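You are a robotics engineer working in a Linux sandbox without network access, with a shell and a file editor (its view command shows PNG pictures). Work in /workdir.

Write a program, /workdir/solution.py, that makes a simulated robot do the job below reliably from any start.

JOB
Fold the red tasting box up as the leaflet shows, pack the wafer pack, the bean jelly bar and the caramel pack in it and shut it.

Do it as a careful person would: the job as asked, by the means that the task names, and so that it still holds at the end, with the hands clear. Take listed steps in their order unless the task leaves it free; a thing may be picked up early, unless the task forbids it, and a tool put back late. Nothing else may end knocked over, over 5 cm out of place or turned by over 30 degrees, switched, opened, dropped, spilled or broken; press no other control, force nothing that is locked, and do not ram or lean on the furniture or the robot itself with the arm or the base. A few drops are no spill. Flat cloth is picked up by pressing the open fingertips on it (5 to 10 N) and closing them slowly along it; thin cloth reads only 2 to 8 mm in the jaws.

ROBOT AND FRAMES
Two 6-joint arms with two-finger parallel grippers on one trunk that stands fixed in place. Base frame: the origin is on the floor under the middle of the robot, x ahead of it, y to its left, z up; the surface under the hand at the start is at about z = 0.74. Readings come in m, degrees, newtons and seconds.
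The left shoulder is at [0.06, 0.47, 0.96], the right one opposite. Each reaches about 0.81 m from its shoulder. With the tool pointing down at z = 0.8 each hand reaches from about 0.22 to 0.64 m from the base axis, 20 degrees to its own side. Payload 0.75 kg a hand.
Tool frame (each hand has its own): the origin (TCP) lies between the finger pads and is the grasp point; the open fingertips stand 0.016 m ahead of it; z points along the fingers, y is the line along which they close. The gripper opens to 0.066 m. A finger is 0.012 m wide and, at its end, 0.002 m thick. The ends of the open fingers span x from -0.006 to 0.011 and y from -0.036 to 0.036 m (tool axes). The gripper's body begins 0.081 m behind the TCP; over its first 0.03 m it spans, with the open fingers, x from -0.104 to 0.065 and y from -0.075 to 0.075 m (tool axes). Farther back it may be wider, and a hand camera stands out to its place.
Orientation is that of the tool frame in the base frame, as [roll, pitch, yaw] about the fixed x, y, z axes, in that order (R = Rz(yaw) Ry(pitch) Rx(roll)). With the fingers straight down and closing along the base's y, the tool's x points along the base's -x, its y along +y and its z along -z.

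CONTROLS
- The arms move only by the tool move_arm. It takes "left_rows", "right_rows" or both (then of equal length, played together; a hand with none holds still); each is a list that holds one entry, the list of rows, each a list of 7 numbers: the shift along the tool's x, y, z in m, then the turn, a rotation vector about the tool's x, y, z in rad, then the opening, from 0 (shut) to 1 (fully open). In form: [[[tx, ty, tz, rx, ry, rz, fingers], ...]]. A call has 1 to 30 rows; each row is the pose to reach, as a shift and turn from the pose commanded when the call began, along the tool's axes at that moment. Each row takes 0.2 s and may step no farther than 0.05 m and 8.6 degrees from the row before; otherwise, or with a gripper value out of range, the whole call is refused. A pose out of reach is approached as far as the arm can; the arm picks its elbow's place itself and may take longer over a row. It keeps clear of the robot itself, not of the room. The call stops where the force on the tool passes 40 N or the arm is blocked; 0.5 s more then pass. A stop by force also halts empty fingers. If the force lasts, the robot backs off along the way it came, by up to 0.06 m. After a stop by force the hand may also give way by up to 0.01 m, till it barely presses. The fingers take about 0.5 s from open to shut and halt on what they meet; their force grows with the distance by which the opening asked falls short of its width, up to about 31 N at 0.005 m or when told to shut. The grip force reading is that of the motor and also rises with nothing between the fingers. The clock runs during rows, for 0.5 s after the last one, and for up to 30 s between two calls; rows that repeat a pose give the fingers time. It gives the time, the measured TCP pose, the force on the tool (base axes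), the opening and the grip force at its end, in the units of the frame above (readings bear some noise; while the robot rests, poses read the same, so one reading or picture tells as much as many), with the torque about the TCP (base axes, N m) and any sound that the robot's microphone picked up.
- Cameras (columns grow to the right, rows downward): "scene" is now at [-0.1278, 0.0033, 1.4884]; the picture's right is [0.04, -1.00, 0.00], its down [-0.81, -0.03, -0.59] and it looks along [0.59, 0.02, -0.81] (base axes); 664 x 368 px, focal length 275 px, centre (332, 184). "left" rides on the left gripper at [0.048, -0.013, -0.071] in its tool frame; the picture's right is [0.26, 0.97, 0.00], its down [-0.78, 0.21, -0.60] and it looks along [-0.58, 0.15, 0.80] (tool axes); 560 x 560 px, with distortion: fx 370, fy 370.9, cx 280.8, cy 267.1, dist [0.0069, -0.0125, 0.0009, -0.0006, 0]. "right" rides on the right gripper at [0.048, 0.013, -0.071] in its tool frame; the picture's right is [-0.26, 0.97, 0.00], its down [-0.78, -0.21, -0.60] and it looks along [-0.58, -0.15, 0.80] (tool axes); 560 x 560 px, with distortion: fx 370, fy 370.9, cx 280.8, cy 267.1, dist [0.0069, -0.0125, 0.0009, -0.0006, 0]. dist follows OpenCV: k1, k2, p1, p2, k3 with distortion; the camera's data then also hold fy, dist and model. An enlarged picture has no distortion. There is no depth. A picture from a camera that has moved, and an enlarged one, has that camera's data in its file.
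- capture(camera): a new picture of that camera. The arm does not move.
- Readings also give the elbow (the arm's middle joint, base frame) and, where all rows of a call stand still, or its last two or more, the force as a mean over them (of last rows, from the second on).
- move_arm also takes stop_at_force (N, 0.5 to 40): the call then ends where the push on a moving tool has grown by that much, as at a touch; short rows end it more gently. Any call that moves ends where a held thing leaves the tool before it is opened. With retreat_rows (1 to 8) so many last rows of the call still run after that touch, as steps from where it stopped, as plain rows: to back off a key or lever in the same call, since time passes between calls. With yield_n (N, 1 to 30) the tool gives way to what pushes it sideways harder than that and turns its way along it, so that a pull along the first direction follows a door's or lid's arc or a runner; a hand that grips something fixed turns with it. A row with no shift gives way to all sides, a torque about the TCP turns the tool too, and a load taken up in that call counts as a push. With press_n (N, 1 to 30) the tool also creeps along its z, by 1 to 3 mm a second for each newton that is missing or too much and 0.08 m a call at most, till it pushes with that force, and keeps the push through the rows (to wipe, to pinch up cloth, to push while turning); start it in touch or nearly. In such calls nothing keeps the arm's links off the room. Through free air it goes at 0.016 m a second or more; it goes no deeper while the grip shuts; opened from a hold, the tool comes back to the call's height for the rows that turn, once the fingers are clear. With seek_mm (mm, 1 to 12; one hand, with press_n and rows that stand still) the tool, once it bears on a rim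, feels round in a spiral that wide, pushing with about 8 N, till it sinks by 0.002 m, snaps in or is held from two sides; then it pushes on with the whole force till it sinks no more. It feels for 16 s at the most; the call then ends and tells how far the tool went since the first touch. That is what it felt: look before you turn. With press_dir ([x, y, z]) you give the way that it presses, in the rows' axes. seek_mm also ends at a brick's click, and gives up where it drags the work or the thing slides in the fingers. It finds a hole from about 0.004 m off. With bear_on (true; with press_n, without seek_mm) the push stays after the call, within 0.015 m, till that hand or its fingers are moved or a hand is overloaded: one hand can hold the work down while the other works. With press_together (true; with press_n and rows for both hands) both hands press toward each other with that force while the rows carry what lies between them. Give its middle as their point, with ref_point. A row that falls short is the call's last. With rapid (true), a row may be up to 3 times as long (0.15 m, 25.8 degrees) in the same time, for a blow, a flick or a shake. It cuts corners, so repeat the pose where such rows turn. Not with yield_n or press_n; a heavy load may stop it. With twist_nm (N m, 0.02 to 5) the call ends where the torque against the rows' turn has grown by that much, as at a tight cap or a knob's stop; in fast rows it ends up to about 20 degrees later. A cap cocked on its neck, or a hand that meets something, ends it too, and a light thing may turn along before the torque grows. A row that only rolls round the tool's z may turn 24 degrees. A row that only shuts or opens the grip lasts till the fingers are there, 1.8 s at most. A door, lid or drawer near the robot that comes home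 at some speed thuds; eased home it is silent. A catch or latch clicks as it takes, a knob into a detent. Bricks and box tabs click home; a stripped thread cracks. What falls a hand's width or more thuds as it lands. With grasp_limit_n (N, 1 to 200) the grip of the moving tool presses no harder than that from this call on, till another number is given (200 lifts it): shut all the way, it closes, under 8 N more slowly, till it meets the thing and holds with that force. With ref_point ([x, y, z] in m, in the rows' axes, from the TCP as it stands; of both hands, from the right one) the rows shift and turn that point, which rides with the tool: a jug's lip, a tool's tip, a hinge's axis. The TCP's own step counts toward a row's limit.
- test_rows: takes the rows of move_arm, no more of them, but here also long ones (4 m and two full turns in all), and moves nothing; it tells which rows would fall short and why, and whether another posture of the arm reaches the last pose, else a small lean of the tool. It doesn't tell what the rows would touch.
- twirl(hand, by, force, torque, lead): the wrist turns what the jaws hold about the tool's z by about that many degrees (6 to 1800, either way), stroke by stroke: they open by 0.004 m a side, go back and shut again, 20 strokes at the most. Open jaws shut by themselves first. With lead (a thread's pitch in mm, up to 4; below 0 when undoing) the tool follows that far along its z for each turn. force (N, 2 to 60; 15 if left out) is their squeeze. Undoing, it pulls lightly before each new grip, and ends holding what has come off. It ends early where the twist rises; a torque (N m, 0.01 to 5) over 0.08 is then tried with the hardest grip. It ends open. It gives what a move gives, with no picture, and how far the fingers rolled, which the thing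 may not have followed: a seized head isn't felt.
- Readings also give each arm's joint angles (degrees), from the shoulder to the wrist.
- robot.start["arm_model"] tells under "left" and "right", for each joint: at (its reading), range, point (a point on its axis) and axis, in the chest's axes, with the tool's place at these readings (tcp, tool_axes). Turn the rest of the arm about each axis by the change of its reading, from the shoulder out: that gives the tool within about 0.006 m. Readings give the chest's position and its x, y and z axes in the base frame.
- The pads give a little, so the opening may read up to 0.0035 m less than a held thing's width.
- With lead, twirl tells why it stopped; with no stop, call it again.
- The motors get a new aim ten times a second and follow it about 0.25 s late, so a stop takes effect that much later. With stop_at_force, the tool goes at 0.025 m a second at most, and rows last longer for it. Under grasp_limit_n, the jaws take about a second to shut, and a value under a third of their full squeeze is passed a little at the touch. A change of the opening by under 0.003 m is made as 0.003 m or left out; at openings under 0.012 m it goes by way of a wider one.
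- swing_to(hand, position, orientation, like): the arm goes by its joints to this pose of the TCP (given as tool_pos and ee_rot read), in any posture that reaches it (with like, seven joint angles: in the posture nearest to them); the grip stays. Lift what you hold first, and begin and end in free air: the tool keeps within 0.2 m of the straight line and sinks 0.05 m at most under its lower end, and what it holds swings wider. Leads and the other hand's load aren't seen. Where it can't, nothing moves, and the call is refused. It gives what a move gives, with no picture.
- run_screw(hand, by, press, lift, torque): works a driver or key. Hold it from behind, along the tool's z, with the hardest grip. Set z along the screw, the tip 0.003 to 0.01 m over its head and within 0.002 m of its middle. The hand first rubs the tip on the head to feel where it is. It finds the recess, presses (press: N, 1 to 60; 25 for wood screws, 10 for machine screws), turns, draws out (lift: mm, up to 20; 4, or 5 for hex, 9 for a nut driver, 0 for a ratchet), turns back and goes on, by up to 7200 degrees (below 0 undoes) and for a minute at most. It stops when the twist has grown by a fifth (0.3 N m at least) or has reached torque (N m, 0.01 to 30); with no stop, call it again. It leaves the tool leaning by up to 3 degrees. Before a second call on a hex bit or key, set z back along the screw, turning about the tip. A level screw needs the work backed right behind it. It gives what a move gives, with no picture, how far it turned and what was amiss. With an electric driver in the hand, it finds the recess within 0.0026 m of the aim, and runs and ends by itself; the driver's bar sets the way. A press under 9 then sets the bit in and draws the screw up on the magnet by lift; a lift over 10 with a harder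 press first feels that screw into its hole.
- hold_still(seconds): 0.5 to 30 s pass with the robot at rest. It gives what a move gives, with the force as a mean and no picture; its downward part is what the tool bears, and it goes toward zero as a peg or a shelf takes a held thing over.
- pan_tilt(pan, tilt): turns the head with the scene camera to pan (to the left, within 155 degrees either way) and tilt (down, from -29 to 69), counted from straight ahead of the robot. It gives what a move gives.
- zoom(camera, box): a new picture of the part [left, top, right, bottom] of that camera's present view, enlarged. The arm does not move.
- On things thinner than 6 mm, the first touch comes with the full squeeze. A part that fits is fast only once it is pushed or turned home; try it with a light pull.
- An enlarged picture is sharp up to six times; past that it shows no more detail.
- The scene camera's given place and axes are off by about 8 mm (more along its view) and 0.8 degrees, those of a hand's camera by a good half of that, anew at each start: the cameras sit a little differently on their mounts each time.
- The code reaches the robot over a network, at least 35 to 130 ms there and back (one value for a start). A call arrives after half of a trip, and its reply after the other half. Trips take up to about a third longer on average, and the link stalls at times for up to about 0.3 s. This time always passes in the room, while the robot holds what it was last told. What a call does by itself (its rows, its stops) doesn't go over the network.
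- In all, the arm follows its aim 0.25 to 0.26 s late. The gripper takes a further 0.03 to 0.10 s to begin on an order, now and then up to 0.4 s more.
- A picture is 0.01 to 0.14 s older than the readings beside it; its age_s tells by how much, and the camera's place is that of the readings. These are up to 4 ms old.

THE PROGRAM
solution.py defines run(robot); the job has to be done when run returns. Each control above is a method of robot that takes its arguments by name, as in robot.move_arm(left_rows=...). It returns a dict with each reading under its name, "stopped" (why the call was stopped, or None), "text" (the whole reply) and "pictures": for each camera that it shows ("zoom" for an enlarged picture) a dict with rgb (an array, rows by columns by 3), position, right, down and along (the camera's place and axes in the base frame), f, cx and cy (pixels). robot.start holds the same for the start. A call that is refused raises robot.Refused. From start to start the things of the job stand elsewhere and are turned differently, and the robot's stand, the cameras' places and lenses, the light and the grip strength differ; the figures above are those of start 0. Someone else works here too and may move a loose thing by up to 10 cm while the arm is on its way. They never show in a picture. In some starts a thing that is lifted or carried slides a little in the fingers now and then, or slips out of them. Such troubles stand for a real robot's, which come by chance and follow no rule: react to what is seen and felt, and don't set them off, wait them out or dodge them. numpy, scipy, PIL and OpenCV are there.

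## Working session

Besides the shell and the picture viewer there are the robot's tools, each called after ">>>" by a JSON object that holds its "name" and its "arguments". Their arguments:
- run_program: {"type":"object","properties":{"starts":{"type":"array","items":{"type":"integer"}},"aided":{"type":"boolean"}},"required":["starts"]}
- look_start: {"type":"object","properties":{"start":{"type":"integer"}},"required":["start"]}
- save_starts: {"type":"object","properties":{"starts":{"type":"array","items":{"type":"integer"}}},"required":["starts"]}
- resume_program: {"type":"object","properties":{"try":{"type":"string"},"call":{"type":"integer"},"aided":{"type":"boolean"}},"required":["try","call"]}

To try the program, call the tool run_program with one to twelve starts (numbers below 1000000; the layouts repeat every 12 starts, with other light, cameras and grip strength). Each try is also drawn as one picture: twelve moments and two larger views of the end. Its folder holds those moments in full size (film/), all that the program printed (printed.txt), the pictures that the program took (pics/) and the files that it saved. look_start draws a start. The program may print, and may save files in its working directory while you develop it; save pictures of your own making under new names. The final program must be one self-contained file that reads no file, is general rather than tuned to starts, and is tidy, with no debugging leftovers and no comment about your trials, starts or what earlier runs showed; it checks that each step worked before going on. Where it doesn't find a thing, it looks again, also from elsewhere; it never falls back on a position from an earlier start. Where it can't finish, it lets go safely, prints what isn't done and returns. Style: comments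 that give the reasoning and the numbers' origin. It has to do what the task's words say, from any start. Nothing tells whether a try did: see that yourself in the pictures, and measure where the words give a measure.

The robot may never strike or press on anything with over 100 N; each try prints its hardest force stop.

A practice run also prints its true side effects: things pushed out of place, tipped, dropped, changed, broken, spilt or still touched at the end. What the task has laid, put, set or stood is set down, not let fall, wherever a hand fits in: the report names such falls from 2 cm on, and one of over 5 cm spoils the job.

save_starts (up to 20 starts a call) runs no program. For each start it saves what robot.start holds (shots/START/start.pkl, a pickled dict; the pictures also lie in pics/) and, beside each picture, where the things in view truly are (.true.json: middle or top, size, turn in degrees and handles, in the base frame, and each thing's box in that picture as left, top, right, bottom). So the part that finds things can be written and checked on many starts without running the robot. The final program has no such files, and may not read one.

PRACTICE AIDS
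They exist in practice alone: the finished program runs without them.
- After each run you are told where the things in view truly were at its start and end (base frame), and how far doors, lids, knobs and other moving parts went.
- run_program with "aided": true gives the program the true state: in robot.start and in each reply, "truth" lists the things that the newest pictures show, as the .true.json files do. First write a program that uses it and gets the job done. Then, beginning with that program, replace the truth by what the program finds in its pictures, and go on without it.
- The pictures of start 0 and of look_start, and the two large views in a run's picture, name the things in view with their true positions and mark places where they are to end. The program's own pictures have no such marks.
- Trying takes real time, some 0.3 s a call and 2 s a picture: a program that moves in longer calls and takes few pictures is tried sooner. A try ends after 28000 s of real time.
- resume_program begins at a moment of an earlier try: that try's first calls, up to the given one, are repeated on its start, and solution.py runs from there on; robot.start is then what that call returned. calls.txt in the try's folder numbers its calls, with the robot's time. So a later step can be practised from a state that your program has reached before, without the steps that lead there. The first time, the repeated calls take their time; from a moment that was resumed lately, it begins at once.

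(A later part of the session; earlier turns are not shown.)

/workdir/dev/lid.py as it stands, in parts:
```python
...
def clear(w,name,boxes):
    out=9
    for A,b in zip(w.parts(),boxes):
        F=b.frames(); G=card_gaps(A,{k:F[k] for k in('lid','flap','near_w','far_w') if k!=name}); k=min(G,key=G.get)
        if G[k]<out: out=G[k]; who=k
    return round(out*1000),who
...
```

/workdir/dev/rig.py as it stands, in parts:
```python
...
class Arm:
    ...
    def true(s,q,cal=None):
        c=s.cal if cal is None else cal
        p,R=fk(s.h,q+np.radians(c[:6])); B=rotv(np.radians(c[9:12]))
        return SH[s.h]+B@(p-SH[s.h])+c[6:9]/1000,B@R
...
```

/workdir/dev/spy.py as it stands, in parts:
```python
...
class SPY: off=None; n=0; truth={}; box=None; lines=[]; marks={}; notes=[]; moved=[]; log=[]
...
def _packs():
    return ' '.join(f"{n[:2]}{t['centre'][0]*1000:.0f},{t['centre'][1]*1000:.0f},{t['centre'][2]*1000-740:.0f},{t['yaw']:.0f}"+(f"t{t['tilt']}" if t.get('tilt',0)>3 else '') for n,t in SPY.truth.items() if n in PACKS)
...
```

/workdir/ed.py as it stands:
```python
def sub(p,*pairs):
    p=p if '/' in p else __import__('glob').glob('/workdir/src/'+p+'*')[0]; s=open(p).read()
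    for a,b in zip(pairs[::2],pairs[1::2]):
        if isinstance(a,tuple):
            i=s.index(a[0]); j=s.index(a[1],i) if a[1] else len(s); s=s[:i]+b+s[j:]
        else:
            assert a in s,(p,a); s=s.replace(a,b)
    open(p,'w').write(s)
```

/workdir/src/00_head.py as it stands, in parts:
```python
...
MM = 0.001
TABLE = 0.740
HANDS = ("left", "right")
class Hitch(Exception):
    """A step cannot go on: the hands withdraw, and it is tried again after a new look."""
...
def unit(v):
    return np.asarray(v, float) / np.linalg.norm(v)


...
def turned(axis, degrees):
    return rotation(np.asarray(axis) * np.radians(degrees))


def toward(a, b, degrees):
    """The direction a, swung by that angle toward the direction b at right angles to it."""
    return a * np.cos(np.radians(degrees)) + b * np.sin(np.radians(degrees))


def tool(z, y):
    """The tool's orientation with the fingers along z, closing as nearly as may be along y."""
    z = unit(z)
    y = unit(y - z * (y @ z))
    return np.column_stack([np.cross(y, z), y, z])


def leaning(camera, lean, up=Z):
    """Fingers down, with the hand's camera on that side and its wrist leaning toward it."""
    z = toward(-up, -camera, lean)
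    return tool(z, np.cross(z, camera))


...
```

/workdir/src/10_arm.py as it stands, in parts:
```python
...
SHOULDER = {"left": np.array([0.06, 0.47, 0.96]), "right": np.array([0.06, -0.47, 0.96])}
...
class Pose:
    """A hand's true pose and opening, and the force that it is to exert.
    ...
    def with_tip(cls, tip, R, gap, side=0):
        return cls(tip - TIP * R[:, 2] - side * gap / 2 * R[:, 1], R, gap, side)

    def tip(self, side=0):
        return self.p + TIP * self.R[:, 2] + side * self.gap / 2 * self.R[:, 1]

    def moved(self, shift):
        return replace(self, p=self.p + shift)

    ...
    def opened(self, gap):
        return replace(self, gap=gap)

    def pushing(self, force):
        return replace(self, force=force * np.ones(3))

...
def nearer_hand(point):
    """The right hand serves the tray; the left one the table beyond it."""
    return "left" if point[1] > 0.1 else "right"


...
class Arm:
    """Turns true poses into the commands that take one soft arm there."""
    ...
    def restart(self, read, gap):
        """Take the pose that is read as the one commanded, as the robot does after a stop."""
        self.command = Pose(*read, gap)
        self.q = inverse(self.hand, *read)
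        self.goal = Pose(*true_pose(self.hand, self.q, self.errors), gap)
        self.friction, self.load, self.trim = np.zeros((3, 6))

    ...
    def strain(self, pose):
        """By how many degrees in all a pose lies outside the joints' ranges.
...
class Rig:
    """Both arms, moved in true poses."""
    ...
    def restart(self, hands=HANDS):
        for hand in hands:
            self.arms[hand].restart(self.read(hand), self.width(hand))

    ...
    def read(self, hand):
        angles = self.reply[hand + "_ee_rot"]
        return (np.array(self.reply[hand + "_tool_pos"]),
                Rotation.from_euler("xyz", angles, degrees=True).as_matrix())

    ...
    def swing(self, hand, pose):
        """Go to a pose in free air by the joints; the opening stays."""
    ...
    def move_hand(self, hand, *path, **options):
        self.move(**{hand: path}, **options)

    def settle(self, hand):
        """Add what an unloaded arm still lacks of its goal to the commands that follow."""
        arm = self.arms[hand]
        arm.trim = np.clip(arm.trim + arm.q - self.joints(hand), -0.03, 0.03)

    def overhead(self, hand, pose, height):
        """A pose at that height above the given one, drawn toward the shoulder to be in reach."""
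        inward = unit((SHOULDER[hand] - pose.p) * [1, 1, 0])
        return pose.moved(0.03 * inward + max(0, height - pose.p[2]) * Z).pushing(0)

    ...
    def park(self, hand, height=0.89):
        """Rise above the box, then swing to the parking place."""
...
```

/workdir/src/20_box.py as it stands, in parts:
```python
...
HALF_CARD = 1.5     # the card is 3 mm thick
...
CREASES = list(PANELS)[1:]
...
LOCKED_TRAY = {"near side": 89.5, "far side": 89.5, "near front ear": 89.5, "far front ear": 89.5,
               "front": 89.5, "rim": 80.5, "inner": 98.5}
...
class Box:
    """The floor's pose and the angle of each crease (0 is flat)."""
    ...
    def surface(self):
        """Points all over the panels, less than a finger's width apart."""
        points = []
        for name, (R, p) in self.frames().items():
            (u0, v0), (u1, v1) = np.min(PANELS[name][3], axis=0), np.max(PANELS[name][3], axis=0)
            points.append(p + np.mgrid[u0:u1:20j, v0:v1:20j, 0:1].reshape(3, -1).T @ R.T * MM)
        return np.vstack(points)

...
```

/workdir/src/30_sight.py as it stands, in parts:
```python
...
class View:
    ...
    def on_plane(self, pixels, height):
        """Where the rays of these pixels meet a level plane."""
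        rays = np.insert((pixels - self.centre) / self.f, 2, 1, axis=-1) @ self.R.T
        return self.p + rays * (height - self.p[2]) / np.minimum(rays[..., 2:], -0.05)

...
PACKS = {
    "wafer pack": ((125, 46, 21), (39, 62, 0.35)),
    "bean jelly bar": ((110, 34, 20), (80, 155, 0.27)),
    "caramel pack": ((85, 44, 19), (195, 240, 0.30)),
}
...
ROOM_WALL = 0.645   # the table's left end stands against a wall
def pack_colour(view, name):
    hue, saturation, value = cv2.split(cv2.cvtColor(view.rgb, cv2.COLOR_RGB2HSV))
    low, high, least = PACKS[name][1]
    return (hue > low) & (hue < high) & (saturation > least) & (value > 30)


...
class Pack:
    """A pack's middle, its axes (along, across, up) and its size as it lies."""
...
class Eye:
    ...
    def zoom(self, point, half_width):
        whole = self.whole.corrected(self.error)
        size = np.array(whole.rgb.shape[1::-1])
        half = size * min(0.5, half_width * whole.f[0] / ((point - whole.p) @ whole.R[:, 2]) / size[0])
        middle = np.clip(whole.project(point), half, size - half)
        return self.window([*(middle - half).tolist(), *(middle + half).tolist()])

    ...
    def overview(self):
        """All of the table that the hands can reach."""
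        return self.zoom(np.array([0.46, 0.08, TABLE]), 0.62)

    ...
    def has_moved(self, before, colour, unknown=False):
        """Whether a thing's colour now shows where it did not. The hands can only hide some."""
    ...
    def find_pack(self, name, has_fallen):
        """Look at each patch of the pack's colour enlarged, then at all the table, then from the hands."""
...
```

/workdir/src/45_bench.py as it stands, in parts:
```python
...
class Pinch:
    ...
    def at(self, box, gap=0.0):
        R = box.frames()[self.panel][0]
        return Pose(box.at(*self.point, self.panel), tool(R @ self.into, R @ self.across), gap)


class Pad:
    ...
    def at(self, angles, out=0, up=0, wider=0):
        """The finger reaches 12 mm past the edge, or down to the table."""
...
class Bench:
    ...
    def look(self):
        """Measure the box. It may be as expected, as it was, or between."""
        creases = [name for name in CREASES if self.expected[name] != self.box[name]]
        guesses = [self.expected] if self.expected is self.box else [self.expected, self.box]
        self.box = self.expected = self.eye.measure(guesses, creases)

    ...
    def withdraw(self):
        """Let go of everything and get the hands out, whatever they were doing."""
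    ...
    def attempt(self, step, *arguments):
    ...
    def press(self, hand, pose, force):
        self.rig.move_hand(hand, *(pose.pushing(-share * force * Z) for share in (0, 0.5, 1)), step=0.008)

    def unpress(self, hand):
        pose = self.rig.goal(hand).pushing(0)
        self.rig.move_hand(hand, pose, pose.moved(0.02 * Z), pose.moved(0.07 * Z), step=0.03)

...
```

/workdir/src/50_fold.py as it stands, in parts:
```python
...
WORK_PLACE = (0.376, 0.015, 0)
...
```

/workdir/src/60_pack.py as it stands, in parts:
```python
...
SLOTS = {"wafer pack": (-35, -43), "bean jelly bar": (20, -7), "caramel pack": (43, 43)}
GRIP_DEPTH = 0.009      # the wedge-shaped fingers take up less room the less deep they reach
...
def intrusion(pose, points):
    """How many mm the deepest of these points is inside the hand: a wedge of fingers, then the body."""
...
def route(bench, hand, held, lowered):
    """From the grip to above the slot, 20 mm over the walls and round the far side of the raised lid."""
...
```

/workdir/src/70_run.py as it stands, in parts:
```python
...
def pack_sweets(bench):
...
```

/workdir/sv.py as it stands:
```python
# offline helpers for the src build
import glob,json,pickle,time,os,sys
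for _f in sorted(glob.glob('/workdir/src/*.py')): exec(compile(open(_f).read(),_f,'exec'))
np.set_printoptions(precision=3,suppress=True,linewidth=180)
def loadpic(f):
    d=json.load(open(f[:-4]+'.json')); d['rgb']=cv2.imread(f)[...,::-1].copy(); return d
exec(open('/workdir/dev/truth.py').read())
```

```bash
cd /workdir && cat > e2.py <<'E'
from ed import sub
sub('50','(62, 56, 54, 46, 34)','(61, 55, 53, 45, 34)')
sub('30','''ROOM_WALL = 0.645   # the table's left end stands against a wall''','''ROOM_WALL = 0.635   # the table's left end stands against a wall''',
'''            z = toward(-Z, unit((spot - SHOULDER[hand]) * [1, 1, 0]), lean)
            R = tool(z, np.cross(z, camera))
''','''            z = toward(-Z, unit((spot - SHOULDER[hand]) * [1, 1, 0]), lean)
            R = tool(z, np.cross(z, camera))
''')
sub('60',('GRIP_FORCE = 4.5','def intrusion'),'''GRIP_FORCE = 4.5        # soft food keeps a dent from 7 N on
# Around these spots on either side of the box, a hand has room for any grip.
OPEN_TABLE = {"left": np.array([0.43, 0.44, TABLE]), "right": np.array([0.48, -0.21, TABLE])}


def pack_grip(pack, end, lean, roll=0, gap=0.0):
    """The hand across the pack's middle. It leans toward the end that its camera is at, and rolls sideways."""
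    camera, up = end * pack.R[:, 0], pack.R[:, 2]
    R = turned(camera, roll) @ leaning(camera, lean, up)
    return Pose.with_tip(pack.middle + (pack.size[2] / 2 - GRIP_DEPTH) * up, R, gap)


def obstacles_near(pack, box, view, name):
    """Points on all that a hand could meet at this pack: the box, the other packs and the table's bounds."""
    def grid(*spans):
        return np.mgrid[spans].reshape(3, -1).T + TABLE * Z

    wall = grid(np.s_[0.1:0.9:0.02], np.s_[ROOM_WALL:0.7:0.01], np.s_[0:0.36:0.02])
    # The other gift set's cover is clear and hard to see, and the leaflet leans back
    # somewhere along the far side. All the room that either may take is kept out of.
    gift_set = grid(np.s_[0.25:0.72:0.01], np.s_[-0.355:-0.5:-0.008], np.s_[0.01:0.08:0.02])
    leaflet = grid(np.s_[0.62:0.66:0.01], np.s_[-0.14:0.36:0.01], np.s_[0:0.3:0.015])
    leaflet[:, 0] += 0.6 * (leaflet[:, 2] - TABLE)
    others = [view.on_plane(pixels[::7], pack.middle[2] + pack.size[2] / 2)
              for other in PACKS if other != name for _, pixels in sighted(view, other)]
    points = np.vstack([box.surface(), wall, gift_set, leaflet, *others])
    return points[np.linalg.norm(points - pack.middle, axis=1) < 0.35]


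''',('def choose_grip','def is_packed'),'''def conflict(arm, pose, obstacles):
    """By how many mm a pose is too near an obstacle, or by how many degrees out of the arm's range."""
    return max(0, intrusion(pose, obstacles) + 4) + arm.strain(pose)


def choose_grip(arm, pack, obstacles):
    """The squarest and widest grip that is in reach and clear of the obstacles."""
    facing = pack.R[:, 0] @ unit((SHOULDER[arm.hand] - pack.middle) * [1, 1, 0])

    def cost(choice):
        end, lean, roll, gap = choice
        pose = pack_grip(pack, *choice)
        tilt = np.degrees(np.arccos(np.clip(-pose.R[2, 2], -1, 1)))
        return 3 * conflict(arm, pose, obstacles) + 0.2 * tilt + 1.5 * abs(roll) - gap / MM - 5 * end * facing

    # The wrist cannot turn its camera away from the shoulder. Rolled by over 12 degrees,
    # one finger would miss the pack.
    return min(product([end for end in (-1, 1) if end * facing > -0.35], range(0, 46, 5), range(-12, 13, 4),
                       pack.size[1] + np.array([0.02, 0.014, 0.009])), key=cost)


def choose_touch(arm, pack, obstacles):
    """Where on the pack's top, and how leaning, both fingertips have the most room."""
    homeward = unit((SHOULDER[arm.hand] - pack.middle) * [1, 1, 0])
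    touches = [(Pose.with_tip(pack.middle + pack.R @ [along, 0, pack.size[2] / 2] + 0.006 * np.sin(np.radians(lean)) * Z,
                              leaning(turned(Z, heading) @ homeward, lean), 0.014), lean, heading, along)
               for lean in range(0, 46, 9) for heading in range(-90, 91, 15)
               for along in np.linspace(-1, 1, 5) * (pack.size[0] / 2 - 0.02)]

    def cost(touch):
        pose, lean, heading, along = touch
        room = max(0, intrusion(pose, obstacles) + 12)
        return 3 * conflict(arm, pose, obstacles) + room + 0.2 * lean + 0.02 * abs(heading) + 0.1 * abs(along) / MM

    return min(touches, key=cost)[0]


''',('def put_in','    try:\n        bench.grip'),'''def come_over(bench, hand, name, seen, pose, up):
    """Bring the hand to 20 mm over a pose, and see that the pack is still where it was seen."""
    rig = bench.rig
    rig.swing(hand, rig.overhead(hand, pose.moved(0.06 * up), 0.89))
    rig.move_hand(hand, pose.moved(0.06 * up), pose.moved(0.02 * up))
    if bench.eye.has_moved(seen, lambda view: pack_colour(view, name)):
        raise Hitch(f"the {name} has been moved")
    rig.settle(hand)


def pull_clear(bench, hand, touch):
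    """Slide a pack toward the open table under the fingertips, which grip better than the table does."""
    way = (OPEN_TABLE[hand] - touch.tip()) * [1, 1, 0]
    end = touch.moved(unit(way) * min(0.09, np.linalg.norm(way)))
    bench.press(hand, touch, 4.5)
    bench.rig.move_hand(hand, end.pushing(1.5 * unit(way) - 4.5 * Z), step=0.01)
    bench.unpress(hand)


def put_in(bench, name):
    """Set a pack down in its slot; or, where the fingers have no room to grip it, only pull it clear."""
    rig, box = bench.rig, bench.box
    pack = bench.eye.find_pack(name, name in bench.fallen)
    seen = bench.eye.zoom(pack.middle, 0.2)
    hand = nearer_hand(pack.middle)
    arm, obstacles = rig.arms[hand], obstacles_near(pack, box, seen, name)
    end, lean, roll, gap = choose_grip(arm, pack, obstacles)
    # A grip that has failed before may have met something that is not known.
    cramped = conflict(arm, pack_grip(pack, end, lean, 0, pack.size[1] + 0.014), obstacles) > 2 or name in bench.fallen
    on_table = pack.R[2, 2] > 0.98 and np.any(np.abs((pack.middle - box.p) @ box.R)[:2] > [0.1, 0.09])
    if cramped and on_table and np.linalg.norm(pack.middle - OPEN_TABLE[hand]) > 0.05:
        touch = choose_touch(arm, pack, obstacles)
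        come_over(bench, hand, name, seen, touch, Z)
        pull_clear(bench, hand, touch)
        bench.fallen.discard(name)
        return
    grip = pack_grip(pack, end, lean, roll, gap)
    lowered, slid = (pack_grip(Pack(box.at(u, 3, HALF_CARD + pack.size[2] / 2 / MM), box.R @ turned(Z, 90),
                                    pack.size), 1 if hand == "left" else -1, lean) for u in SLOTS[name])
    way = route(bench, hand, grip.opened(0), lowered)
    come_over(bench, hand, name, seen, grip, pack.R[:, 2])
''')
E
python3 e2.py && cat > ch.py <<'E'
exec(open('/workdir/sv.py').read())
box=Box(*WORK_PLACE,{**dict.fromkeys(CREASES,0.),**LOCKED_TRAY,'near back ear':85,'far back ear':85,'back':41,'lid':5,'near wing':92,'far wing':92,'flap':68})
class B: pass
b=B(); b.box=box; b.rig=Rig.__new__(Rig); b.rig.arms={h:Arm(h) for h in HANDS}
sighted=lambda v,n:[]
def tr(name,mid,R,short=False):
    p=Pack(np.array(mid),R,np.array(PACKS[name][0])*MM); h=nearer_hand(p.middle); arm=b.rig.arms[h]; ob=obstacles_near(p,box,None,name)
    c=choose_grip(arm,p,ob); g=pack_grip(p,*c); k=conflict(arm,pack_grip(p,c[0],c[1],0,p.size[1]+0.014),ob)
    s=f"{name[:2]} {h[0]} e{c[0]} l{c[1]} r{c[2]} g+{(c[3]-p.size[1])*1000:.0f} k{k:.0f}"
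    if k>2:
        t=choose_touch(arm,p,ob); way=(OPEN_TABLE[h]-t.tip())*[1,1,0]; d=unit(way)*min(0.09,np.linalg.norm(way))
        s+=f" DRAG in{intrusion(t,ob):.0f} st{arm.strain(t):.0f} z{t.R[:,2].round(1)} along{(t.tip()-p.middle)@p.R[:,0]*1000:.0f} end in{intrusion(t.moved(d),ob):.0f} st{arm.strain(t.moved(d)):.0f}"
        if not short: s+=' > '+tr(name,p.middle+d,R,True)
    return s
if __name__=='__main__':
  t0=time.time()
  for s in range(12):
    print(s,' | '.join(tr(t['name'],[*t['centre'][:2],TABLE+0.01],turned(Z,t['yaw'])) for t in json.load(open(f'/workdir/shots/{s}/pics/000_scene.true.json'))['things'] if t['name'] in PACKS))
  print(time.time()-t0)
  for n,x,y,w in (('caramel pack',.35,.58,0),('caramel pack',.5,.59,30),('caramel pack',.512,.307,-4),('caramel pack',.4,.29,10),('caramel pack',.3,.33,10),('caramel pack',.66,.5,0),('caramel pack',.58,.3,20),('wafer pack',.493,-.316,0),('wafer pack',.7,-.25,10),('wafer pack',.78,-.2,10),('wafer pack',.53,-.12,0),('wafer pack',.62,-.08,9),('bean jelly bar',.35,-.13,10),('bean jelly bar',.33,-.35,-20),('bean jelly bar',.27,-.25,-20)):
    print(x,y,w,tr(n,[x,y,0.75],turned(Z,w)))
E
python3 ch.py
```

```text
0 wa r e-1 l0 r0 g+20 k0 | be r e-1 l0 r0 g+20 k0 | ca l e-1 l0 r0 g+20 k0
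1 wa r e-1 l5 r0 g+20 k0 | be r e-1 l0 r0 g+20 k0 | ca l e-1 l0 r0 g+20 k0
2 wa r e-1 l0 r0 g+20 k0 | be r e-1 l0 r0 g+20 k0 | ca l e-1 l40 r0 g+20 k0
3 wa r e-1 l0 r0 g+20 k0 | be r e-1 l0 r0 g+20 k0 | ca l e-1 l0 r0 g+20 k0
4 wa r e-1 l0 r0 g+20 k0 | be r e-1 l0 r0 g+20 k0 | ca l e-1 l0 r0 g+20 k0
5 wa r e-1 l0 r0 g+20 k0 | be r e-1 l0 r0 g+20 k0 | ca l e-1 l0 r0 g+20 k0
6 wa r e-1 l0 r0 g+20 k0 | be r e-1 l0 r0 g+20 k0 | ca l e-1 l0 r0 g+20 k0
7 wa r e-1 l45 r-4 g+20 k32 DRAG in-2 st0 z[ 0.4  0.6 -0.7] along-43 end in-13 st0 > wa r e-1 l20 r0 g+20 k0 | be r e-1 l0 r0 g+20 k0 | ca l e-1 l0 r0 g+20 k0
8 wa r e-1 l0 r0 g+20 k0 | be r e-1 l0 r0 g+20 k0 | ca l e-1 l0 r0 g+20 k0
9 wa r e-1 l0 r0 g+20 k0 | be r e-1 l0 r0 g+20 k0 | ca l e-1 l0 r0 g+20 k0
10 wa r e-1 l0 r0 g+20 k0 | be r e-1 l0 r0 g+20 k0 | ca l e-1 l0 r0 g+20 k0
11 wa r e-1 l0 r0 g+20 k0 | be r e-1 l0 r0 g+20 k0 | ca l e-1 l0 r0 g+20 k0
2.3043534755706787
0.35 0.58 0 ca l e-1 l0 r-12 g+20 k25 DRAG in-13 st0 z[-0.1  0.6 -0.8] along0 end in-91 st0 > ca l e-1 l0 r0 g+20 k0
0.5 0.59 30 ca l e-1 l45 r-12 g+20 k21 DRAG in-15 st0 z[-0.   0.6 -0.8] along-11 end in-96 st0 > ca l e-1 l0 r0 g+20 k0
0.512 0.307 -4 ca l e-1 l0 r4 g+20 k10 DRAG in-15 st0 z[ 0.  0. -1.] along0 end in-33 st0 > ca l e-1 l0 r0 g+20 k0
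0.4 0.29 10 ca l e-1 l0 r12 g+20 k34 DRAG in-79 st0 z[ 0.  -0.6 -0.8] along0 end in-121 st0 > ca l e-1 l0 r0 g+20 k0
0.3 0.33 10 ca l e-1 l0 r0 g+20 k0
0.66 0.5 0 ca l e-1 l5 r0 g+20 k0
0.58 0.3 20 ca l e-1 l15 r0 g+20 k0
0.493 -0.316 0 wa r e-1 l0 r12 g+9 k22 DRAG in-14 st0 z[-0.  0. -1.] along0 end in-97 st0 > wa r e-1 l0 r0 g+20 k0
0.7 -0.25 10 wa r e-1 l25 r0 g+20 k0
0.78 -0.2 10 wa r e-1 l45 r-8 g+20 k71 DRAG in-4 st0 z[ 0.6  0.4 -0.7] along-42 end in-4 st13 > wa r e-1 l40 r0 g+20 k1
0.53 -0.12 0 wa r e-1 l0 r0 g+20 k0
0.62 -0.08 9 wa r e-1 l45 r0 g+20 k4 DRAG in-17 st0 z[ 0.4  0.3 -0.9] along-21 end in-54 st1 > wa r e-1 l0 r0 g+20 k0
0.35 -0.13 10 be r e-1 l0 r0 g+20 k0
0.33 -0.35 -20 be r e-1 l0 r0 g+20 k27 DRAG in-7 st0 z[ 0.2 -0.4 -0.9] along-35 end in-37 st0 > be r e-1 l15 r0 g+20 k0
0.27 -0.25 -20 be r e-1 l0 r0 g+20 k0
```

```bash
cd /workdir && cat > e3.py <<'E'
from ed import sub
sub('60',('def pull_clear','def put_in'),'''def pull_clear(bench, hand, touch, way):
    """Slide a pack by up to 90 mm under the fingertips, which grip it better than the table does."""
    end = touch.moved(unit(way) * min(0.09, np.linalg.norm(way)))
    bench.press(hand, touch, 4.5)
    bench.rig.move_hand(hand, end.pushing(1.5 * unit(way) - 4.5 * Z), step=0.01)
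    bench.unpress(hand)


''',('    # A grip that has failed before','    grip = pack_grip'),'''    cramped = lean > 30 or conflict(arm, pack_grip(pack, end, lean, 0, pack.size[1] + 0.014), obstacles) > 2
    on_table = pack.R[2, 2] > 0.98 and np.any(np.abs((pack.middle - box.p) @ box.R)[:2] > [0.1, 0.09])
    to_open = (OPEN_TABLE[hand] - pack.middle) * [1, 1, 0]
    # A grip that has failed before may have met something that is not known.
    if (cramped or name in bench.fallen) and on_table and np.linalg.norm(to_open) > 0.05:
        touch = choose_touch(arm, pack, obstacles)
        come_over(bench, hand, name, seen, touch, Z)
        pull_clear(bench, hand, touch, to_open)
        bench.fallen.discard(name)
        return
''')
E
python3 e3.py && cat > dev/x8.py <<'E'

def _shove(bench,name,goal):
    pack=bench.eye.find_pack(name,False); seen=bench.eye.zoom(pack.middle,0.2); hand=nearer_hand(pack.middle); arm=bench.rig.arms[hand]
    way=np.r_[np.array(goal)-pack.middle[:2],0]; way=unit(way)*min(0.09,np.linalg.norm(way))
    there=replace(pack,middle=pack.middle+way); t=choose_touch(arm,there,obstacles_near(there,bench.box,seen,name)).moved(-way)
    come_over(bench,hand,name,seen,t,Z); pull_clear(bench,hand,t,way); bench.rig.park(hand,1.0)
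_pull=pull_clear
def pull_clear(bench,hand,touch,way):
    a=_packs(); _pull(bench,hand,touch,way); bench.eye.overview(); print(SPY.n,hand[0],'way',(way[:2]*1000).round(),'z',touch.R[:,2].round(1),a,'>',_packs())
def _x(bench):
    for name,goals in (('wafer pack',[(0.52,-0.295)]),('wafer pack',[(0.7,-0.2)]*3),('caramel pack',[(0.38,0.57)]),('caramel pack',[(0.42,0.3)]*2),('bean jelly bar',[(0.36,-0.105)]*2)):
        for g in goals:
            try: _shove(bench,name,g)
            except Hitch as h: print('shove',h); bench.withdraw()
        print('now real'); bench.look()
        if len(goals)==1: bench.attempt(put_in,name)
    pack_sweets(bench)
STAGES={'x':_x}
E
./mk2 resume=060_start107:434 x8.py
```

```text
2096 lines
```

>>> {"name": "resume_program", "arguments": {"try": "060_start107", "call": 434, "aided": true}}

```text
start 107: the program ran to its end; ended at 1357 s after 628 calls; force stops 0; side effects: taster yokan on the floor; picture: runs/064_start107/film.png
truly, at the start (base frame, m): red tasting box middle [0.374, 0.034, 0.741], turned 0.0 degrees; wafer pack middle [0.477, -0.251, 0.75], turned -28.0 degrees; red tasting box inside top [0.374, 0.035, 0.743], turned 0.0 degrees; bean jelly bar middle [0.335, -0.228, 0.75], turned -2.0 degrees; caramel pack middle [0.374, 0.477, 0.749], turned 28.0 degrees; red tasting box inner wall middle [0.373, -0.128, 0.741], turned to 0.0 degrees (shut 90.0, open 0.0); red tasting box wall top middle [0.373, -0.101, 0.741], turned to -0.0 degrees (shut 90.0, open 0.0); red tasting box back wall middle [0.375, 0.14, 0.741], turned to -0.0 degrees (shut 90.0, open 0.0); red tasting box front wall middle [0.374, -0.073, 0.741], turned to -0.0 degrees (shut 90.0, open 0.0); red tasting box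 left back ear middle [0.259, 0.14, 0.741], turned to 0.0 degrees (shut 90.0, open 0.0); red tasting box left side middle [0.258, 0.034, 0.741], turned to 0.0 degrees (shut 90.0, open 0.0); red tasting box lid middle [0.376, 0.241, 0.741], turned to 0.0 degrees (shut 90.0, open 0.0); red tasting box right front ear middle [0.49, -0.075, 0.741], turned to -0.0 degrees (shut 90.0, open 0.0); red tasting box left lid wing middle [0.27, 0.245, 0.741], turned to 0.0 degrees (shut 90.0, open 0.0); red tasting box left front ear middle [0.258, -0.073, 0.741], turned to -0.0 degrees (shut 90.0, open 0.0); red tasting box right back ear middle [0.491, 0.138, 0.741], turned to 0.0 degrees (shut 90.0, open 0.0)
truly, at the end (base frame, m): red tasting box middle [0.369, 0.015, 0.741], turned 0.0 degrees; wafer pack middle [0.327, 0.02, 0.753], turned 90.0 degrees; red tasting box inside top [0.369, 0.017, 0.743], turned 0.0 degrees; caramel pack middle [0.412, 0.314, 0.749], turned 28.0 degrees; short divider middle [0.307, -0.47, 0.762], turned -90.0 degrees; short divider middle [0.343, -0.47, 0.762], turned -90.0 degrees; short divider middle [0.379, -0.47, 0.762], turned -90.0 degrees; short divider stand middle [0.343, -0.47, 0.748], turned -90.0 degrees; red tasting box lid flap middle [0.369, 0.252, 0.884], turned to 69.0 degrees (shut 90.0, open 0.0); clear cover middle [0.52, -0.47, 0.775], turned -90.0 degrees; red tasting box left lid wing middle [0.282, 0.188, 0.835], turned to 90.1 degrees (shut 90.0, open 0.0); red tasting box lid middle [0.369, 0.196, 0.818], turned to -1.1 degrees (shut 90.0, open 0.0); red tasting box right lid wing middle [0.456, 0.187, 0.835], turned to 90.3 degrees (shut 90.0, open 0.0); long divider middle [0.317, -0.76, 0.762], turned -90.0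 degrees; long divider middle [0.353, -0.76, 0.762], turned -90.0 degrees; long divider stand middle [0.335, -0.76, 0.748], turned -90.0 degrees
truly, parts that move: red tasting box inner wall turns from 90 (shut) to 0 (open) degrees: 0 at the start, 0 to 98.5 on the way, 98.5 at the end; red tasting box wall top turns from 90 (shut) to 0 (open) degrees: -0 at the start, -0 to 80.5 on the way, 80.5 at the end; red tasting box back wall turns from 90 (shut) to 0 (open) degrees: -0 at the start, -0 to 40.4 on the way, 38.2 at the end; red tasting box front wall turns from 90 (shut) to 0 (open) degrees: -0 at the start, -0 to 89.5 on the way, 89.5 at the end; red tasting box left back ear turns from 90 (shut) to 0 (open) degrees: 0 at the start, 0 to 86.8 on the way, 86.6 at the end; red tasting box left side turns from 90 (shut) to 0 (open) degrees: 0 at the start, 0 to 90 on the way, 90 at the end; red tasting box lid turns from 90 (shut) to 0 (open) degrees: 0 at the start, -1.2 to 0 on the way, -1.1 at the end; red tasting box right front ear turns from 90 (shut) to 0 (open) degrees: -0 at the start, -0 to 89.6 on the way, 89.6 at the end
448 r way [ 36. -43.] z [ 0.  0. -1.] wa477,-251,10,-28 be335,-228,10,-2 ca374,477,9,28 > wa514,-291,10,-27 be335,-228,10,-2 ca374,477,9,28
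now real
477 r way [ 77. -47.] z [-0.  0. -1.] wa338,13,13,93 be335,-228,10,-2 ca374,477,9,28 > wa417,-27,13,92 be335,-228,10,-2 ca374,477,9,28
489 r way [ 77. -47.] z [ 0.  0. -1.] wa417,-27,13,92 be335,-228,10,-2 ca374,477,9,28 > wa430,-47,13,97 be335,-228,10,-2 ca374,477,9,28
501 r way [ 77. -46.] z [ 0.  0. -1.] wa430,-47,13,97 be335,-228,10,-2 ca374,477,9,28 > wa506,-88,13,98 be335,-228,10,-2 ca374,477,9,28
now real
515 l way [-5. 90.] z [-0.   0.5 -0.9] wa506,-88,13,98 be335,-228,10,-2 ca374,477,9,28 > wa506,-88,13,98 be335,-228,10,-2 ca373,564,9,28
now real
528 l way [  46. -126.] z [-0.   0.5 -0.9] wa506,-88,13,98 be335,-228,10,-2 ca373,564,9,28 > wa506,-88,13,98 be335,-228,10,-2 ca406,488,9,27
541 l way [  1. -90.] z [ 0. -0. -1.] wa506,-88,13,98 be335,-228,10,-2 ca406,488,9,27 > wa506,-88,13,98 be335,-228,10,-2 ca411,403,9,28
553 l way [ -2. -90.] z [ 0. -0. -1.] wa506,-88,13,98 be335,-228,10,-2 ca411,403,9,28 > wa506,-88,13,98 be335,-228,10,-2 ca412,314,9,28
now real
566 r way [14. 89.] z [ 0.  0. -1.] wa506,-88,13,98 be335,-228,10,-2 ca412,314,9,28 > wa506,-88,13,98 be352,-140,10,-2 ca412,314,9,28
578 r way [ 2. 34.] z [ 0.  0. -1.] wa506,-88,13,98 be352,-140,10,-2 ca412,314,9,28 > wa506,-88,13,98 be359,-109,10,-3 ca412,314,9,28
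now real
put_in: the bean jelly bar is not in sight; looking again
put_in: the bean jelly bar is not in sight; looking again
put_in: the bean jelly bar is not in sight; looking again
put_in: the bean jelly bar is not in sight; looking again
put_in: the bean jelly bar is not in sight; looking again
put_in: the bean jelly bar is not in sight; looking again
put_in: the bean jelly bar is not in sight; looking again
put_in: the bean jelly bar is not in sight; looking again
put_in: the bean jelly bar is not in sight; looking again
put_in: the bean jelly bar is not in sight; looking again
Stopped: packing the bean jelly bar has not worked. Not done: x.
extra: {'put_in': 12}
```

```bash
cd /workdir; awk '$1>=575 && $1<=622 || /^==|^##/' runs/064_start107/log.txt | cut -c1-190 | sed -n '1,70p'
```

```text
## 438 >388,12,1.9  off +6.5,+29.5,-0.4 ERR N+90 F+90 nb+88 fb+88 nf+90 ff+90 fr+90 rim+80 in+98 bk+40
## 451 >388,12,1.9  ERR nb+88 fb+88 nf+90 ff+90 bk+40
== put_in ('wafer pack',)
## 467 put_in>388,12,1.9  ERR nf+90 ff+90 +1.4,-28.8,+0.2
## 505 put_in>556,-89,6.9  ERR nf+90 ff+90 +1.8,-30.4,-0.0
## 518 put_in>556,-89,6.9  ERR nf+90 ff+90 +2.4,-30.1,+0.2
== put_in ('caramel pack',)
## 531 put_in>556,-89,6.9  ERR nf+90 ff+90 +1.6,-30.4,+0.0
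## 556 put_in>556,-88,6.9  ERR nf+90 ff+90 +2.1,-30.1,+0.1
575 send<press R e-1,0,1 w14.8 g0.1 F12 | 548,-88,7.3 
576 send<pull_clear R e3,-2,1 w14.8 g0.3 F14 | 548,-88,7.3  | wa506,-88,13,98 be359,-109,10,-3 ca412,314,9,28
577 send<unpress R e3,-2,1 w14.4 g0.1 F5 | 548,-88,7.3 
578 window<zoom | 548,-88,7.3 
579 send<park R e3,-2,2 w14.4 g0.0 F4 | 548,-88,7.3 
580 swing<park R e0,0,1 w14.4 g0.0 F7 | 548,-88,7.3 
581 window<zoom | 548,-88,7.3 
## 581 put_in>556,-89,6.8  ERR nf+90 ff+90 rim-4 +1.8,-30.4,-0.0
== shift ((0.376, 0.015, 0),)
582 swing<enter R e-1,0,-1 w14.4 g0.0 F11 | 548,-88,7.3 
583 send<enter R e-1,1,0 w40.3 g0.0 F3 | 548,-88,7.3 
584 window<has_moved | 548,-88,7.3 
585 send<grip R e-1,0,-1 w40.3 g0.0 F3 | 548,-88,7.3 
586 send<grip R e-1,0,-2 w1.8 g33.5 F5 | 548,-88,7.1 
587 send<shift R e0,-1,-2 w1.8 g33.2 F14 | 370,14,0.4  | wa328,18,14,91 be224,-85,-38,86t94 ca412,314,9,28
588 send<shift R e0,1,-1 w1.8 g32.9 F11 | 369,15,-0.0  | wa327,20,15,90 be186,-65,-730,-114 ca412,314,9,28 heard: thud
589 send<release R e1,2,3 w34.9 g0.0 F6 | 369,15,-0.0  | wa327,20,13,90 be186,-65,-730,-114 ca412,314,9,28
590 send<park R e1,0,3 w34.9 g0.0 F5 | 369,15,-0.0 
591 swing<park R e0,1,1 w34.9 g0.1 F7 | 369,15,0.0 
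592 window<zoom | 369,15,0.0 
## 592 shift>377,16,-0.3  ERR nf+90 ff+90 rim-4 +1.3,-28.1,+0.1
== put_in ('bean jelly bar',)
593 window<zoom | 369,15,0.0 
594 window<zoom | 369,15,0.0 
595 window<zoom | 369,15,0.0 
596 window<zoom | 369,15,0.0 
597 window<zoom | 369,15,0.0 
598 window<zoom | 369,15,0.0 
599 window<zoom | 369,15,0.0 
600 window<zoom | 369,15,0.0 
601 window<zoom | 369,15,0.0 
602 window<zoom | 369,15,0.0 
603 window<zoom | 369,15,0.0 
604 window<zoom | 369,15,0.0 
605 window<zoom | 369,15,0.0 
606 window<zoom | 369,15,0.0 
607 window<zoom | 369,15,0.0 
608 window<zoom | 369,15,0.0 
609 window<zoom | 369,15,0.0 
610 window<zoom | 369,15,0.0 
611 window<zoom | 369,15,0.0 
612 window<zoom | 369,15,0.0 
613 window<zoom | 369,15,0.0 
614 window<zoom | 369,15,0.0 
615 window<zoom | 369,15,0.0 
616 window<zoom | 369,15,0.0 
617 window<zoom | 369,15,0.0 
618 window<zoom | 369,15,0.0 
619 swing<from_above R e-2,1,-1 w34.9 g0.0 F16 | 369,15,-0.0 
620 send<from_above R e-3,0,-1 w65.9 g0.1 F10 | 369,15,-0.0 
621 from_above<inspect | 369,15,-0.0 
622 send<park R e-2,0,1 w65.9 g0.2 F12 | 369,15,-0.0 
## 639 put_in>377,16,-0.4  ERR +1.2,-28.2,+0.0
== put_in ('bean jelly bar',)
## 686 put_in>377,16,-0.4  ERR +1.2,-28.2,+0.0
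== put_in ('bean jelly bar',)
## 733 put_in>377,16,-0.3  ERR +1.1,-28.0,+0.1
== put_in ('bean jelly bar',)
## 780 put_in>377,16,-0.3  ERR +1.1,-28.0,+0.1
== put_in ('bean jelly bar',)
## 827 put_in>377,16,-0.3  ERR +1.1,-28.0,+0.1
```

View /workdir/runs/064_start107/film.png

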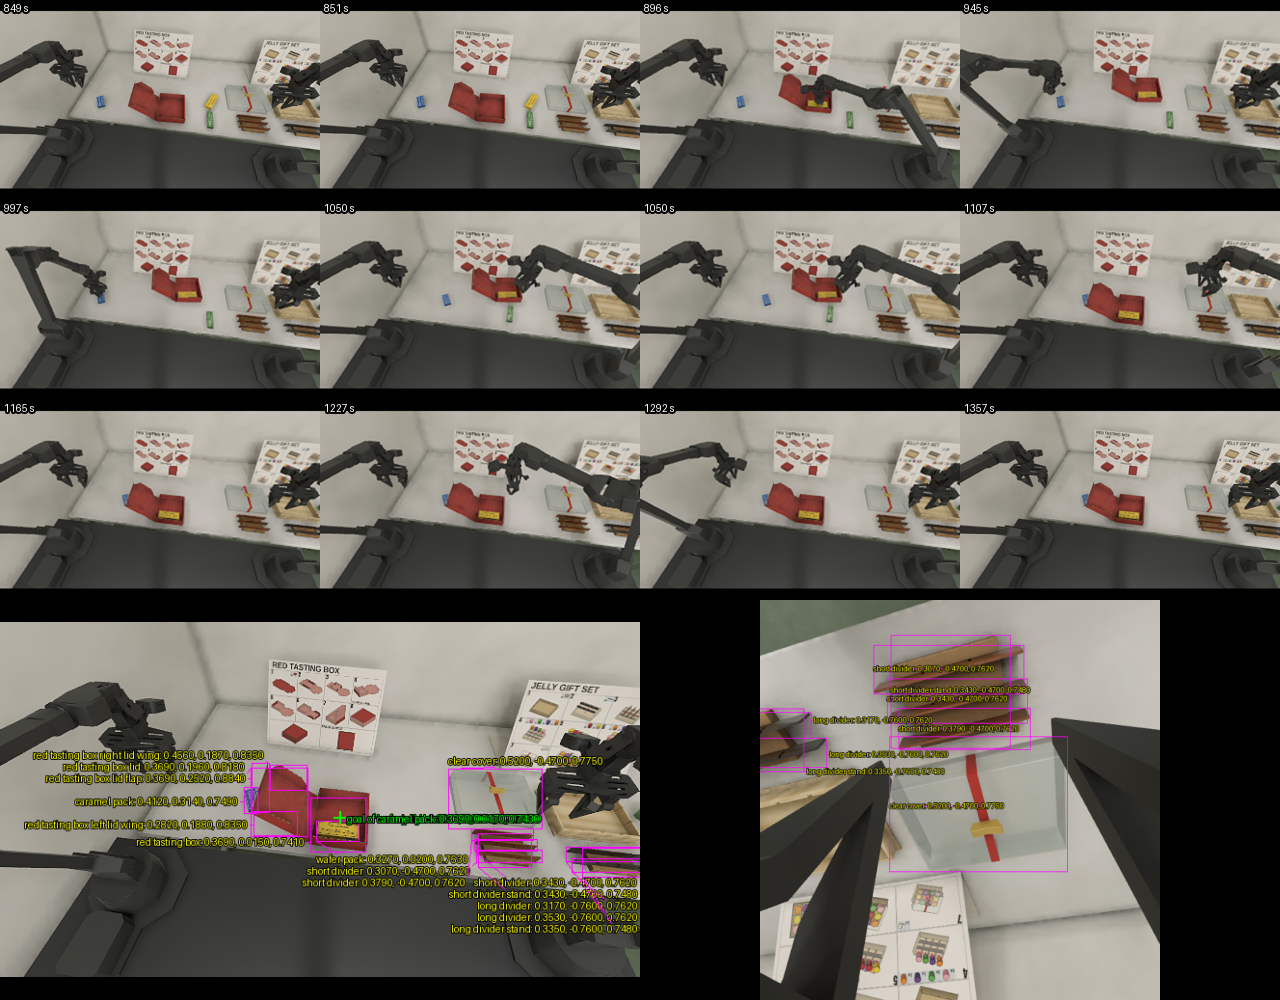

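```bash
cd /workdir; ./mk2 resume=063_start213:378 stages=2-2
```

```text
2079 lines
```

>>> {"name": "resume_program", "arguments": {"try": "063_start213", "call": 378, "aided": true}}

```text
start 213: the program ran to its end; ended at 705 s after 23 calls; force stops 0; side effects: none; picture: runs/065_start213/film.png
truly, at the start (base frame, m): red tasting box middle [0.445, -0.009, 0.741], turned -15.0 degrees; wafer pack middle [0.523, -0.274, 0.75], turned 7.0 degrees; red tasting box inside top [0.445, -0.007, 0.743], turned -15.0 degrees; bean jelly bar middle [0.37, -0.279, 0.75], turned -1.0 degrees; caramel pack middle [0.372, 0.453, 0.749], turned -5.0 degrees; red tasting box left back ear middle [0.361, 0.124, 0.741], turned to 0.0 degrees (shut 90.0, open 0.0); red tasting box left side middle [0.333, 0.022, 0.741], turned to 0.0 degrees (shut 90.0, open 0.0); red tasting box left lid wing middle [0.398, 0.222, 0.741], turned to 0.0 degrees (shut 90.0, open 0.0); red tasting box back wall middle [0.473, 0.094, 0.741], turned to -0.0 degrees (shut 90.0, open 0.0); red tasting box inner wall middle [0.402, -0.165, 0.741], turned to 0.0 degrees (shut 90.0, open 0.0); red tasting box lid middle [0.5, 0.191, 0.741], turned to 0.0 degrees (shut 90.0, open 0.0); red tasting box wall top middle [0.409, -0.138, 0.741], turned to -0.0 degrees (shut 90.0, open 0.0); red tasting box left front ear middle [0.304, -0.082, 0.741], turned to -0.0 degrees (shut 90.0, open 0.0); red tasting box front wall middle [0.416, -0.111, 0.741], turned to -0.0 degrees (shut 90.0, open 0.0); red tasting box right front ear middle [0.528, -0.143, 0.741], turned to -0.0 degrees (shut 90.0, open 0.0); red tasting box lid flap middle [0.525, 0.284, 0.741], turned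 to 0.0 degrees (shut 90.0, open 0.0)
truly, at the end (base frame, m): red tasting box middle [0.376, 0.01, 0.741], turned 0.0 degrees; wafer pack middle [0.523, -0.274, 0.75], turned 7.0 degrees; red tasting box inside top [0.376, 0.012, 0.743], turned 0.0 degrees; bean jelly bar middle [0.37, -0.279, 0.75], turned -1.0 degrees; caramel pack middle [0.372, 0.453, 0.749], turned -5.0 degrees; short divider middle [0.307, -0.47, 0.762], turned -90.0 degrees; short divider middle [0.343, -0.47, 0.762], turned -90.0 degrees; short divider middle [0.379, -0.47, 0.762], turned -90.0 degrees; short divider stand middle [0.343, -0.47, 0.748], turned -90.0 degrees; clear cover middle [0.52, -0.47, 0.775], turned -90.0 degrees; red tasting box lid flap middle [0.374, 0.314, 0.742], turned to 0.2 degrees (shut 90.0, open 0.0); red tasting box left lid wing middle [0.268, 0.22, 0.742], turned to 0.2 degrees (shut 90.0, open 0.0); red tasting box lid middle [0.374, 0.218, 0.742], turned to -0.1 degrees (shut 90.0, open 0.0); long divider middle [0.317, -0.76, 0.762], turned -90.0 degrees; long divider middle [0.353, -0.76, 0.762], turned -90.0 degrees; long divider stand middle [0.335, -0.76, 0.748], turned -90.0 degrees
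truly, parts that move: red tasting box left back ear turns from 90 (shut) to 0 (open) degrees: 0 at the start, -27.9 to 146.8 on the way, 85 at the end; red tasting box left side turns from 90 (shut) to 0 (open) degrees: 0 at the start, 0 to 146.7 on the way, 89.6 at the end; red tasting box left lid wing turns from 90 (shut) to 0 (open) degrees: 0 at the start, 0 to 0.2 on the way, 0.2 at the end; red tasting box back wall turns from 90 (shut) to 0 (open) degrees: -0 at the start, -0.4 to 1 on the way, 0.1 at the end; red tasting box inner wall turns from 90 (shut) to 0 (open) degrees: 0 at the start, 0 to 110.2 on the way, 99.7 at the end; red tasting box lid turns from 90 (shut) to 0 (open) degrees: 0 at the start, -0.2 to 0.1 on the way, -0.1 at the end; red tasting box wall top turns from 90 (shut) to 0 (open) degrees: -0 at the start, -0.1 to 97.7 on the way, 79.3 at the end; red tasting box left front ear turns from 90 (shut) to 0 (open) degrees: -0 at the start, -27.9 to 145.4 on the way, 89.6 at the end
The box is folded, packed and shut.
extra: {}
```

```bash
cd /workdir; cut -c1-170 runs/065_start213/log.txt | head -50
```

```text
379 swing<set_up L e-1,0,-1 w20.1 g0.0 F8 | 377,15,0.7 
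380 swing<set_up R e-1,0,0 w39.3 g0.1 F6 | 377,15,0.7 
381 set_up | 377,15,0.7 
382 window<zoom | 377,15,0.7 
## 382 >378,12,0.7  off +0.9,-2.9,+0.0 ERR N+87 F+85 nb+86 fb+85 nf+86 ff+87 fr+38 rim+25 in+11
cpu 1
== roll_front ()
383 swing<enter L e-1,0,-1 w20.1 g0.0 F10 | 376,11,0.5 N=87 F=85 nb=85 fb=84 nf=86 ff=87 fr=38
384 swing<enter R e-1,-1,-1 w39.3 g0.1 F5 | 376,11,0.6 rim=35
385 send<enter L e-1,1,-2 w20.1 g0.1 F5 R e0,-1,0 w60.7 g0.1 F8 | 376,11,0.6 
386 window<has_moved | 376,11,0.6 
387 send<press L e-2,2,0 w20.1 g0.1 F22 | 376,11,0.6 
388 send<roll_front R e1,0,1 w34.8 g2.2 F9 | 376,11,0.6 N=90 F=90 nf=91 ff=91 fr=90 rim=98 in=60
389 send<roll_front L e-2,1,0 w19.9 g0.0 F4 | 377,9,0.4 nf=90
390 send<roll_front R e2,-5,-3 w8.3 g33.0 F14 | 377,12,0.6 N=90 rim=70 in=110
391 send<roll_front L e-1,1,0 w20.1 g0.2 F21 | 377,12,0.6 
392 send<roll_front R e1,1,-3 w12.6 g33.2 F21 | 377,11,0.5 fr=90 rim=68 in=109
393 send<roll_front R e-1,-3,-1 w8.3 g32.3 F18 | 376,11,0.3 fr=90 rim=80 in=101 bk=1 heard: click, click
394 send<roll_front R e-1,-3,-4 w8.2 g33.1 F12 | 376,10,0.3 fr=90 bk=0
395 send<release R e0,1,1 w26.2 g0.1 F5 | 376,10,0.3 in=100
396 send<unpress L e-1,-3,1 w20.1 g0.1 F5 | 376,10,0.4 
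397 send<park L e2,-1,2 w20.1 g0.1 F11 | 376,10,0.4 
398 swing<park L e0,0,1 w20.1 g0.0 F7 | 376,10,0.4 
399 send<park R e0,3,1 w26.2 g0.1 F14 | 376,10,0.4 
400 swing<park R e0,1,1 w26.2 g0.2 F7 | 376,10,0.4 
401 window<zoom | 376,10,0.4 
## 401 roll_front>378,12,0.7  ERR +0.7,+4.3,+0.2
cpu 0
```

```bash
cd /workdir && cat > dev/x9.py <<'E'

ABORT=[3]   # abort after that many move_hand calls of roll_front, attempt by attempt
_mh=Rig.move_hand; CNT=[0]
def _mh2(rig,hand,*p,**k):
    _mh(rig,hand,*p,**k)
    if sys._getframe(1).f_code.co_name=='roll_front':
        CNT[0]+=1
        if ABORT and CNT[0]==ABORT[0]:
            ABORT.pop(0); CNT[0]=0; rig.restart(); raise Hitch('test abort')
Rig.move_hand=_mh2
E
./mk2 resume=063_start213:378 stages=2-2 x9.py
```

```text
2089 lines
```

>>> {"name": "resume_program", "arguments": {"try": "063_start213", "call": 378, "aided": true}}

```text
start 213: the program ran to its end; ended at 841 s after 98 calls; force stops 0; side effects: none; picture: runs/066_start213/film.png
truly, at the start (base frame, m): red tasting box middle [0.445, -0.009, 0.741], turned -15.0 degrees; wafer pack middle [0.523, -0.274, 0.75], turned 7.0 degrees; red tasting box inside top [0.445, -0.007, 0.743], turned -15.0 degrees; bean jelly bar middle [0.37, -0.279, 0.75], turned -1.0 degrees; caramel pack middle [0.372, 0.453, 0.749], turned -5.0 degrees; red tasting box left back ear middle [0.361, 0.124, 0.741], turned to 0.0 degrees (shut 90.0, open 0.0); red tasting box left side middle [0.333, 0.022, 0.741], turned to 0.0 degrees (shut 90.0, open 0.0); red tasting box left lid wing middle [0.398, 0.222, 0.741], turned to 0.0 degrees (shut 90.0, open 0.0); red tasting box back wall middle [0.473, 0.094, 0.741], turned to -0.0 degrees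 (shut 90.0, open 0.0); red tasting box inner wall middle [0.402, -0.165, 0.741], turned to 0.0 degrees (shut 90.0, open 0.0); red tasting box lid middle [0.5, 0.191, 0.741], turned to 0.0 degrees (shut 90.0, open 0.0); red tasting box wall top middle [0.409, -0.138, 0.741], turned to -0.0 degrees (shut 90.0, open 0.0); red tasting box left front ear middle [0.304, -0.082, 0.741], turned to -0.0 degrees (shut 90.0, open 0.0); red tasting box front wall middle [0.416, -0.111, 0.741], turned to -0.0 degrees (shut 90.0, open 0.0); red tasting box right front ear middle [0.528, -0.143, 0.741], turned to -0.0 degrees (shut 90.0, open 0.0); red tasting box lid flap middle [0.525, 0.284, 0.741], turned to 0.0 degrees (shut 90.0, open 0.0)
truly, at the end (base frame, m): red tasting box middle [0.379, 0.018, 0.741], turned 0.0 degrees; wafer pack middle [0.523, -0.274, 0.75], turned 7.0 degrees; red tasting box inside top [0.379, 0.02, 0.743], turned 0.0 degrees; bean jelly bar middle [0.37, -0.279, 0.75], turned -1.0 degrees; caramel pack middle [0.372, 0.453, 0.749], turned -5.0 degrees; short divider middle [0.307, -0.47, 0.762], turned -90.0 degrees; short divider middle [0.343, -0.47, 0.762], turned -90.0 degrees; short divider middle [0.379, -0.47, 0.762], turned -90.0 degrees; short divider stand middle [0.343, -0.47, 0.748], turned -90.0 degrees; red tasting box lid flap middle [0.377, 0.322, 0.742], turned to 0.2 degrees (shut 90.0, open 0.0); clear cover middle [0.52, -0.47, 0.775], turned -90.0 degrees; red tasting box left lid wing middle [0.272, 0.228, 0.742], turned to 0.2 degrees (shut 90.0, open 0.0); red tasting box lid middle [0.378, 0.225, 0.742], turned to -0.5 degrees (shut 90.0, open 0.0); long divider middle [0.317, -0.76, 0.762], turned -90.0 degrees;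 long divider middle [0.353, -0.76, 0.762], turned -90.0 degrees; red tasting box right lid wing middle [0.484, 0.229, 0.742], turned to 0.1 degrees (shut 90.0, open 0.0)
truly, parts that move: red tasting box left back ear turns from 90 (shut) to 0 (open) degrees: 0 at the start, 0 to 85.1 on the way, 85 at the end; red tasting box left side turns from 90 (shut) to 0 (open) degrees: 0 at the start, 0 to 90.3 on the way, 87.5 at the end; red tasting box left lid wing turns from 90 (shut) to 0 (open) degrees: 0 at the start, 0 to 0.2 on the way, 0.2 at the end; red tasting box back wall turns from 90 (shut) to 0 (open) degrees: -0 at the start, -0.1 to 0.6 on the way, 0.4 at the end; red tasting box inner wall turns from 90 (shut) to 0 (open) degrees: 0 at the start, 0 to 110.9 on the way, 64.4 at the end; red tasting box lid turns from 90 (shut) to 0 (open) degrees: 0 at the start, -0.7 to 0.1 on the way, -0.5 at the end; red tasting box wall top turns from 90 (shut) to 0 (open) degrees: -0 at the start, -0 to 97.7 on the way, 39.8 at the end; red tasting box left front ear turns from 90 (shut) to 0 (open) degrees: -0 at the start, -0 to 93.1 on the way, 86.1 at the end
roll_front: test abort; looking again
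Stopped: locking the front wall has not worked. Not done: front wall.
extra: {'roll_front': 5}
```

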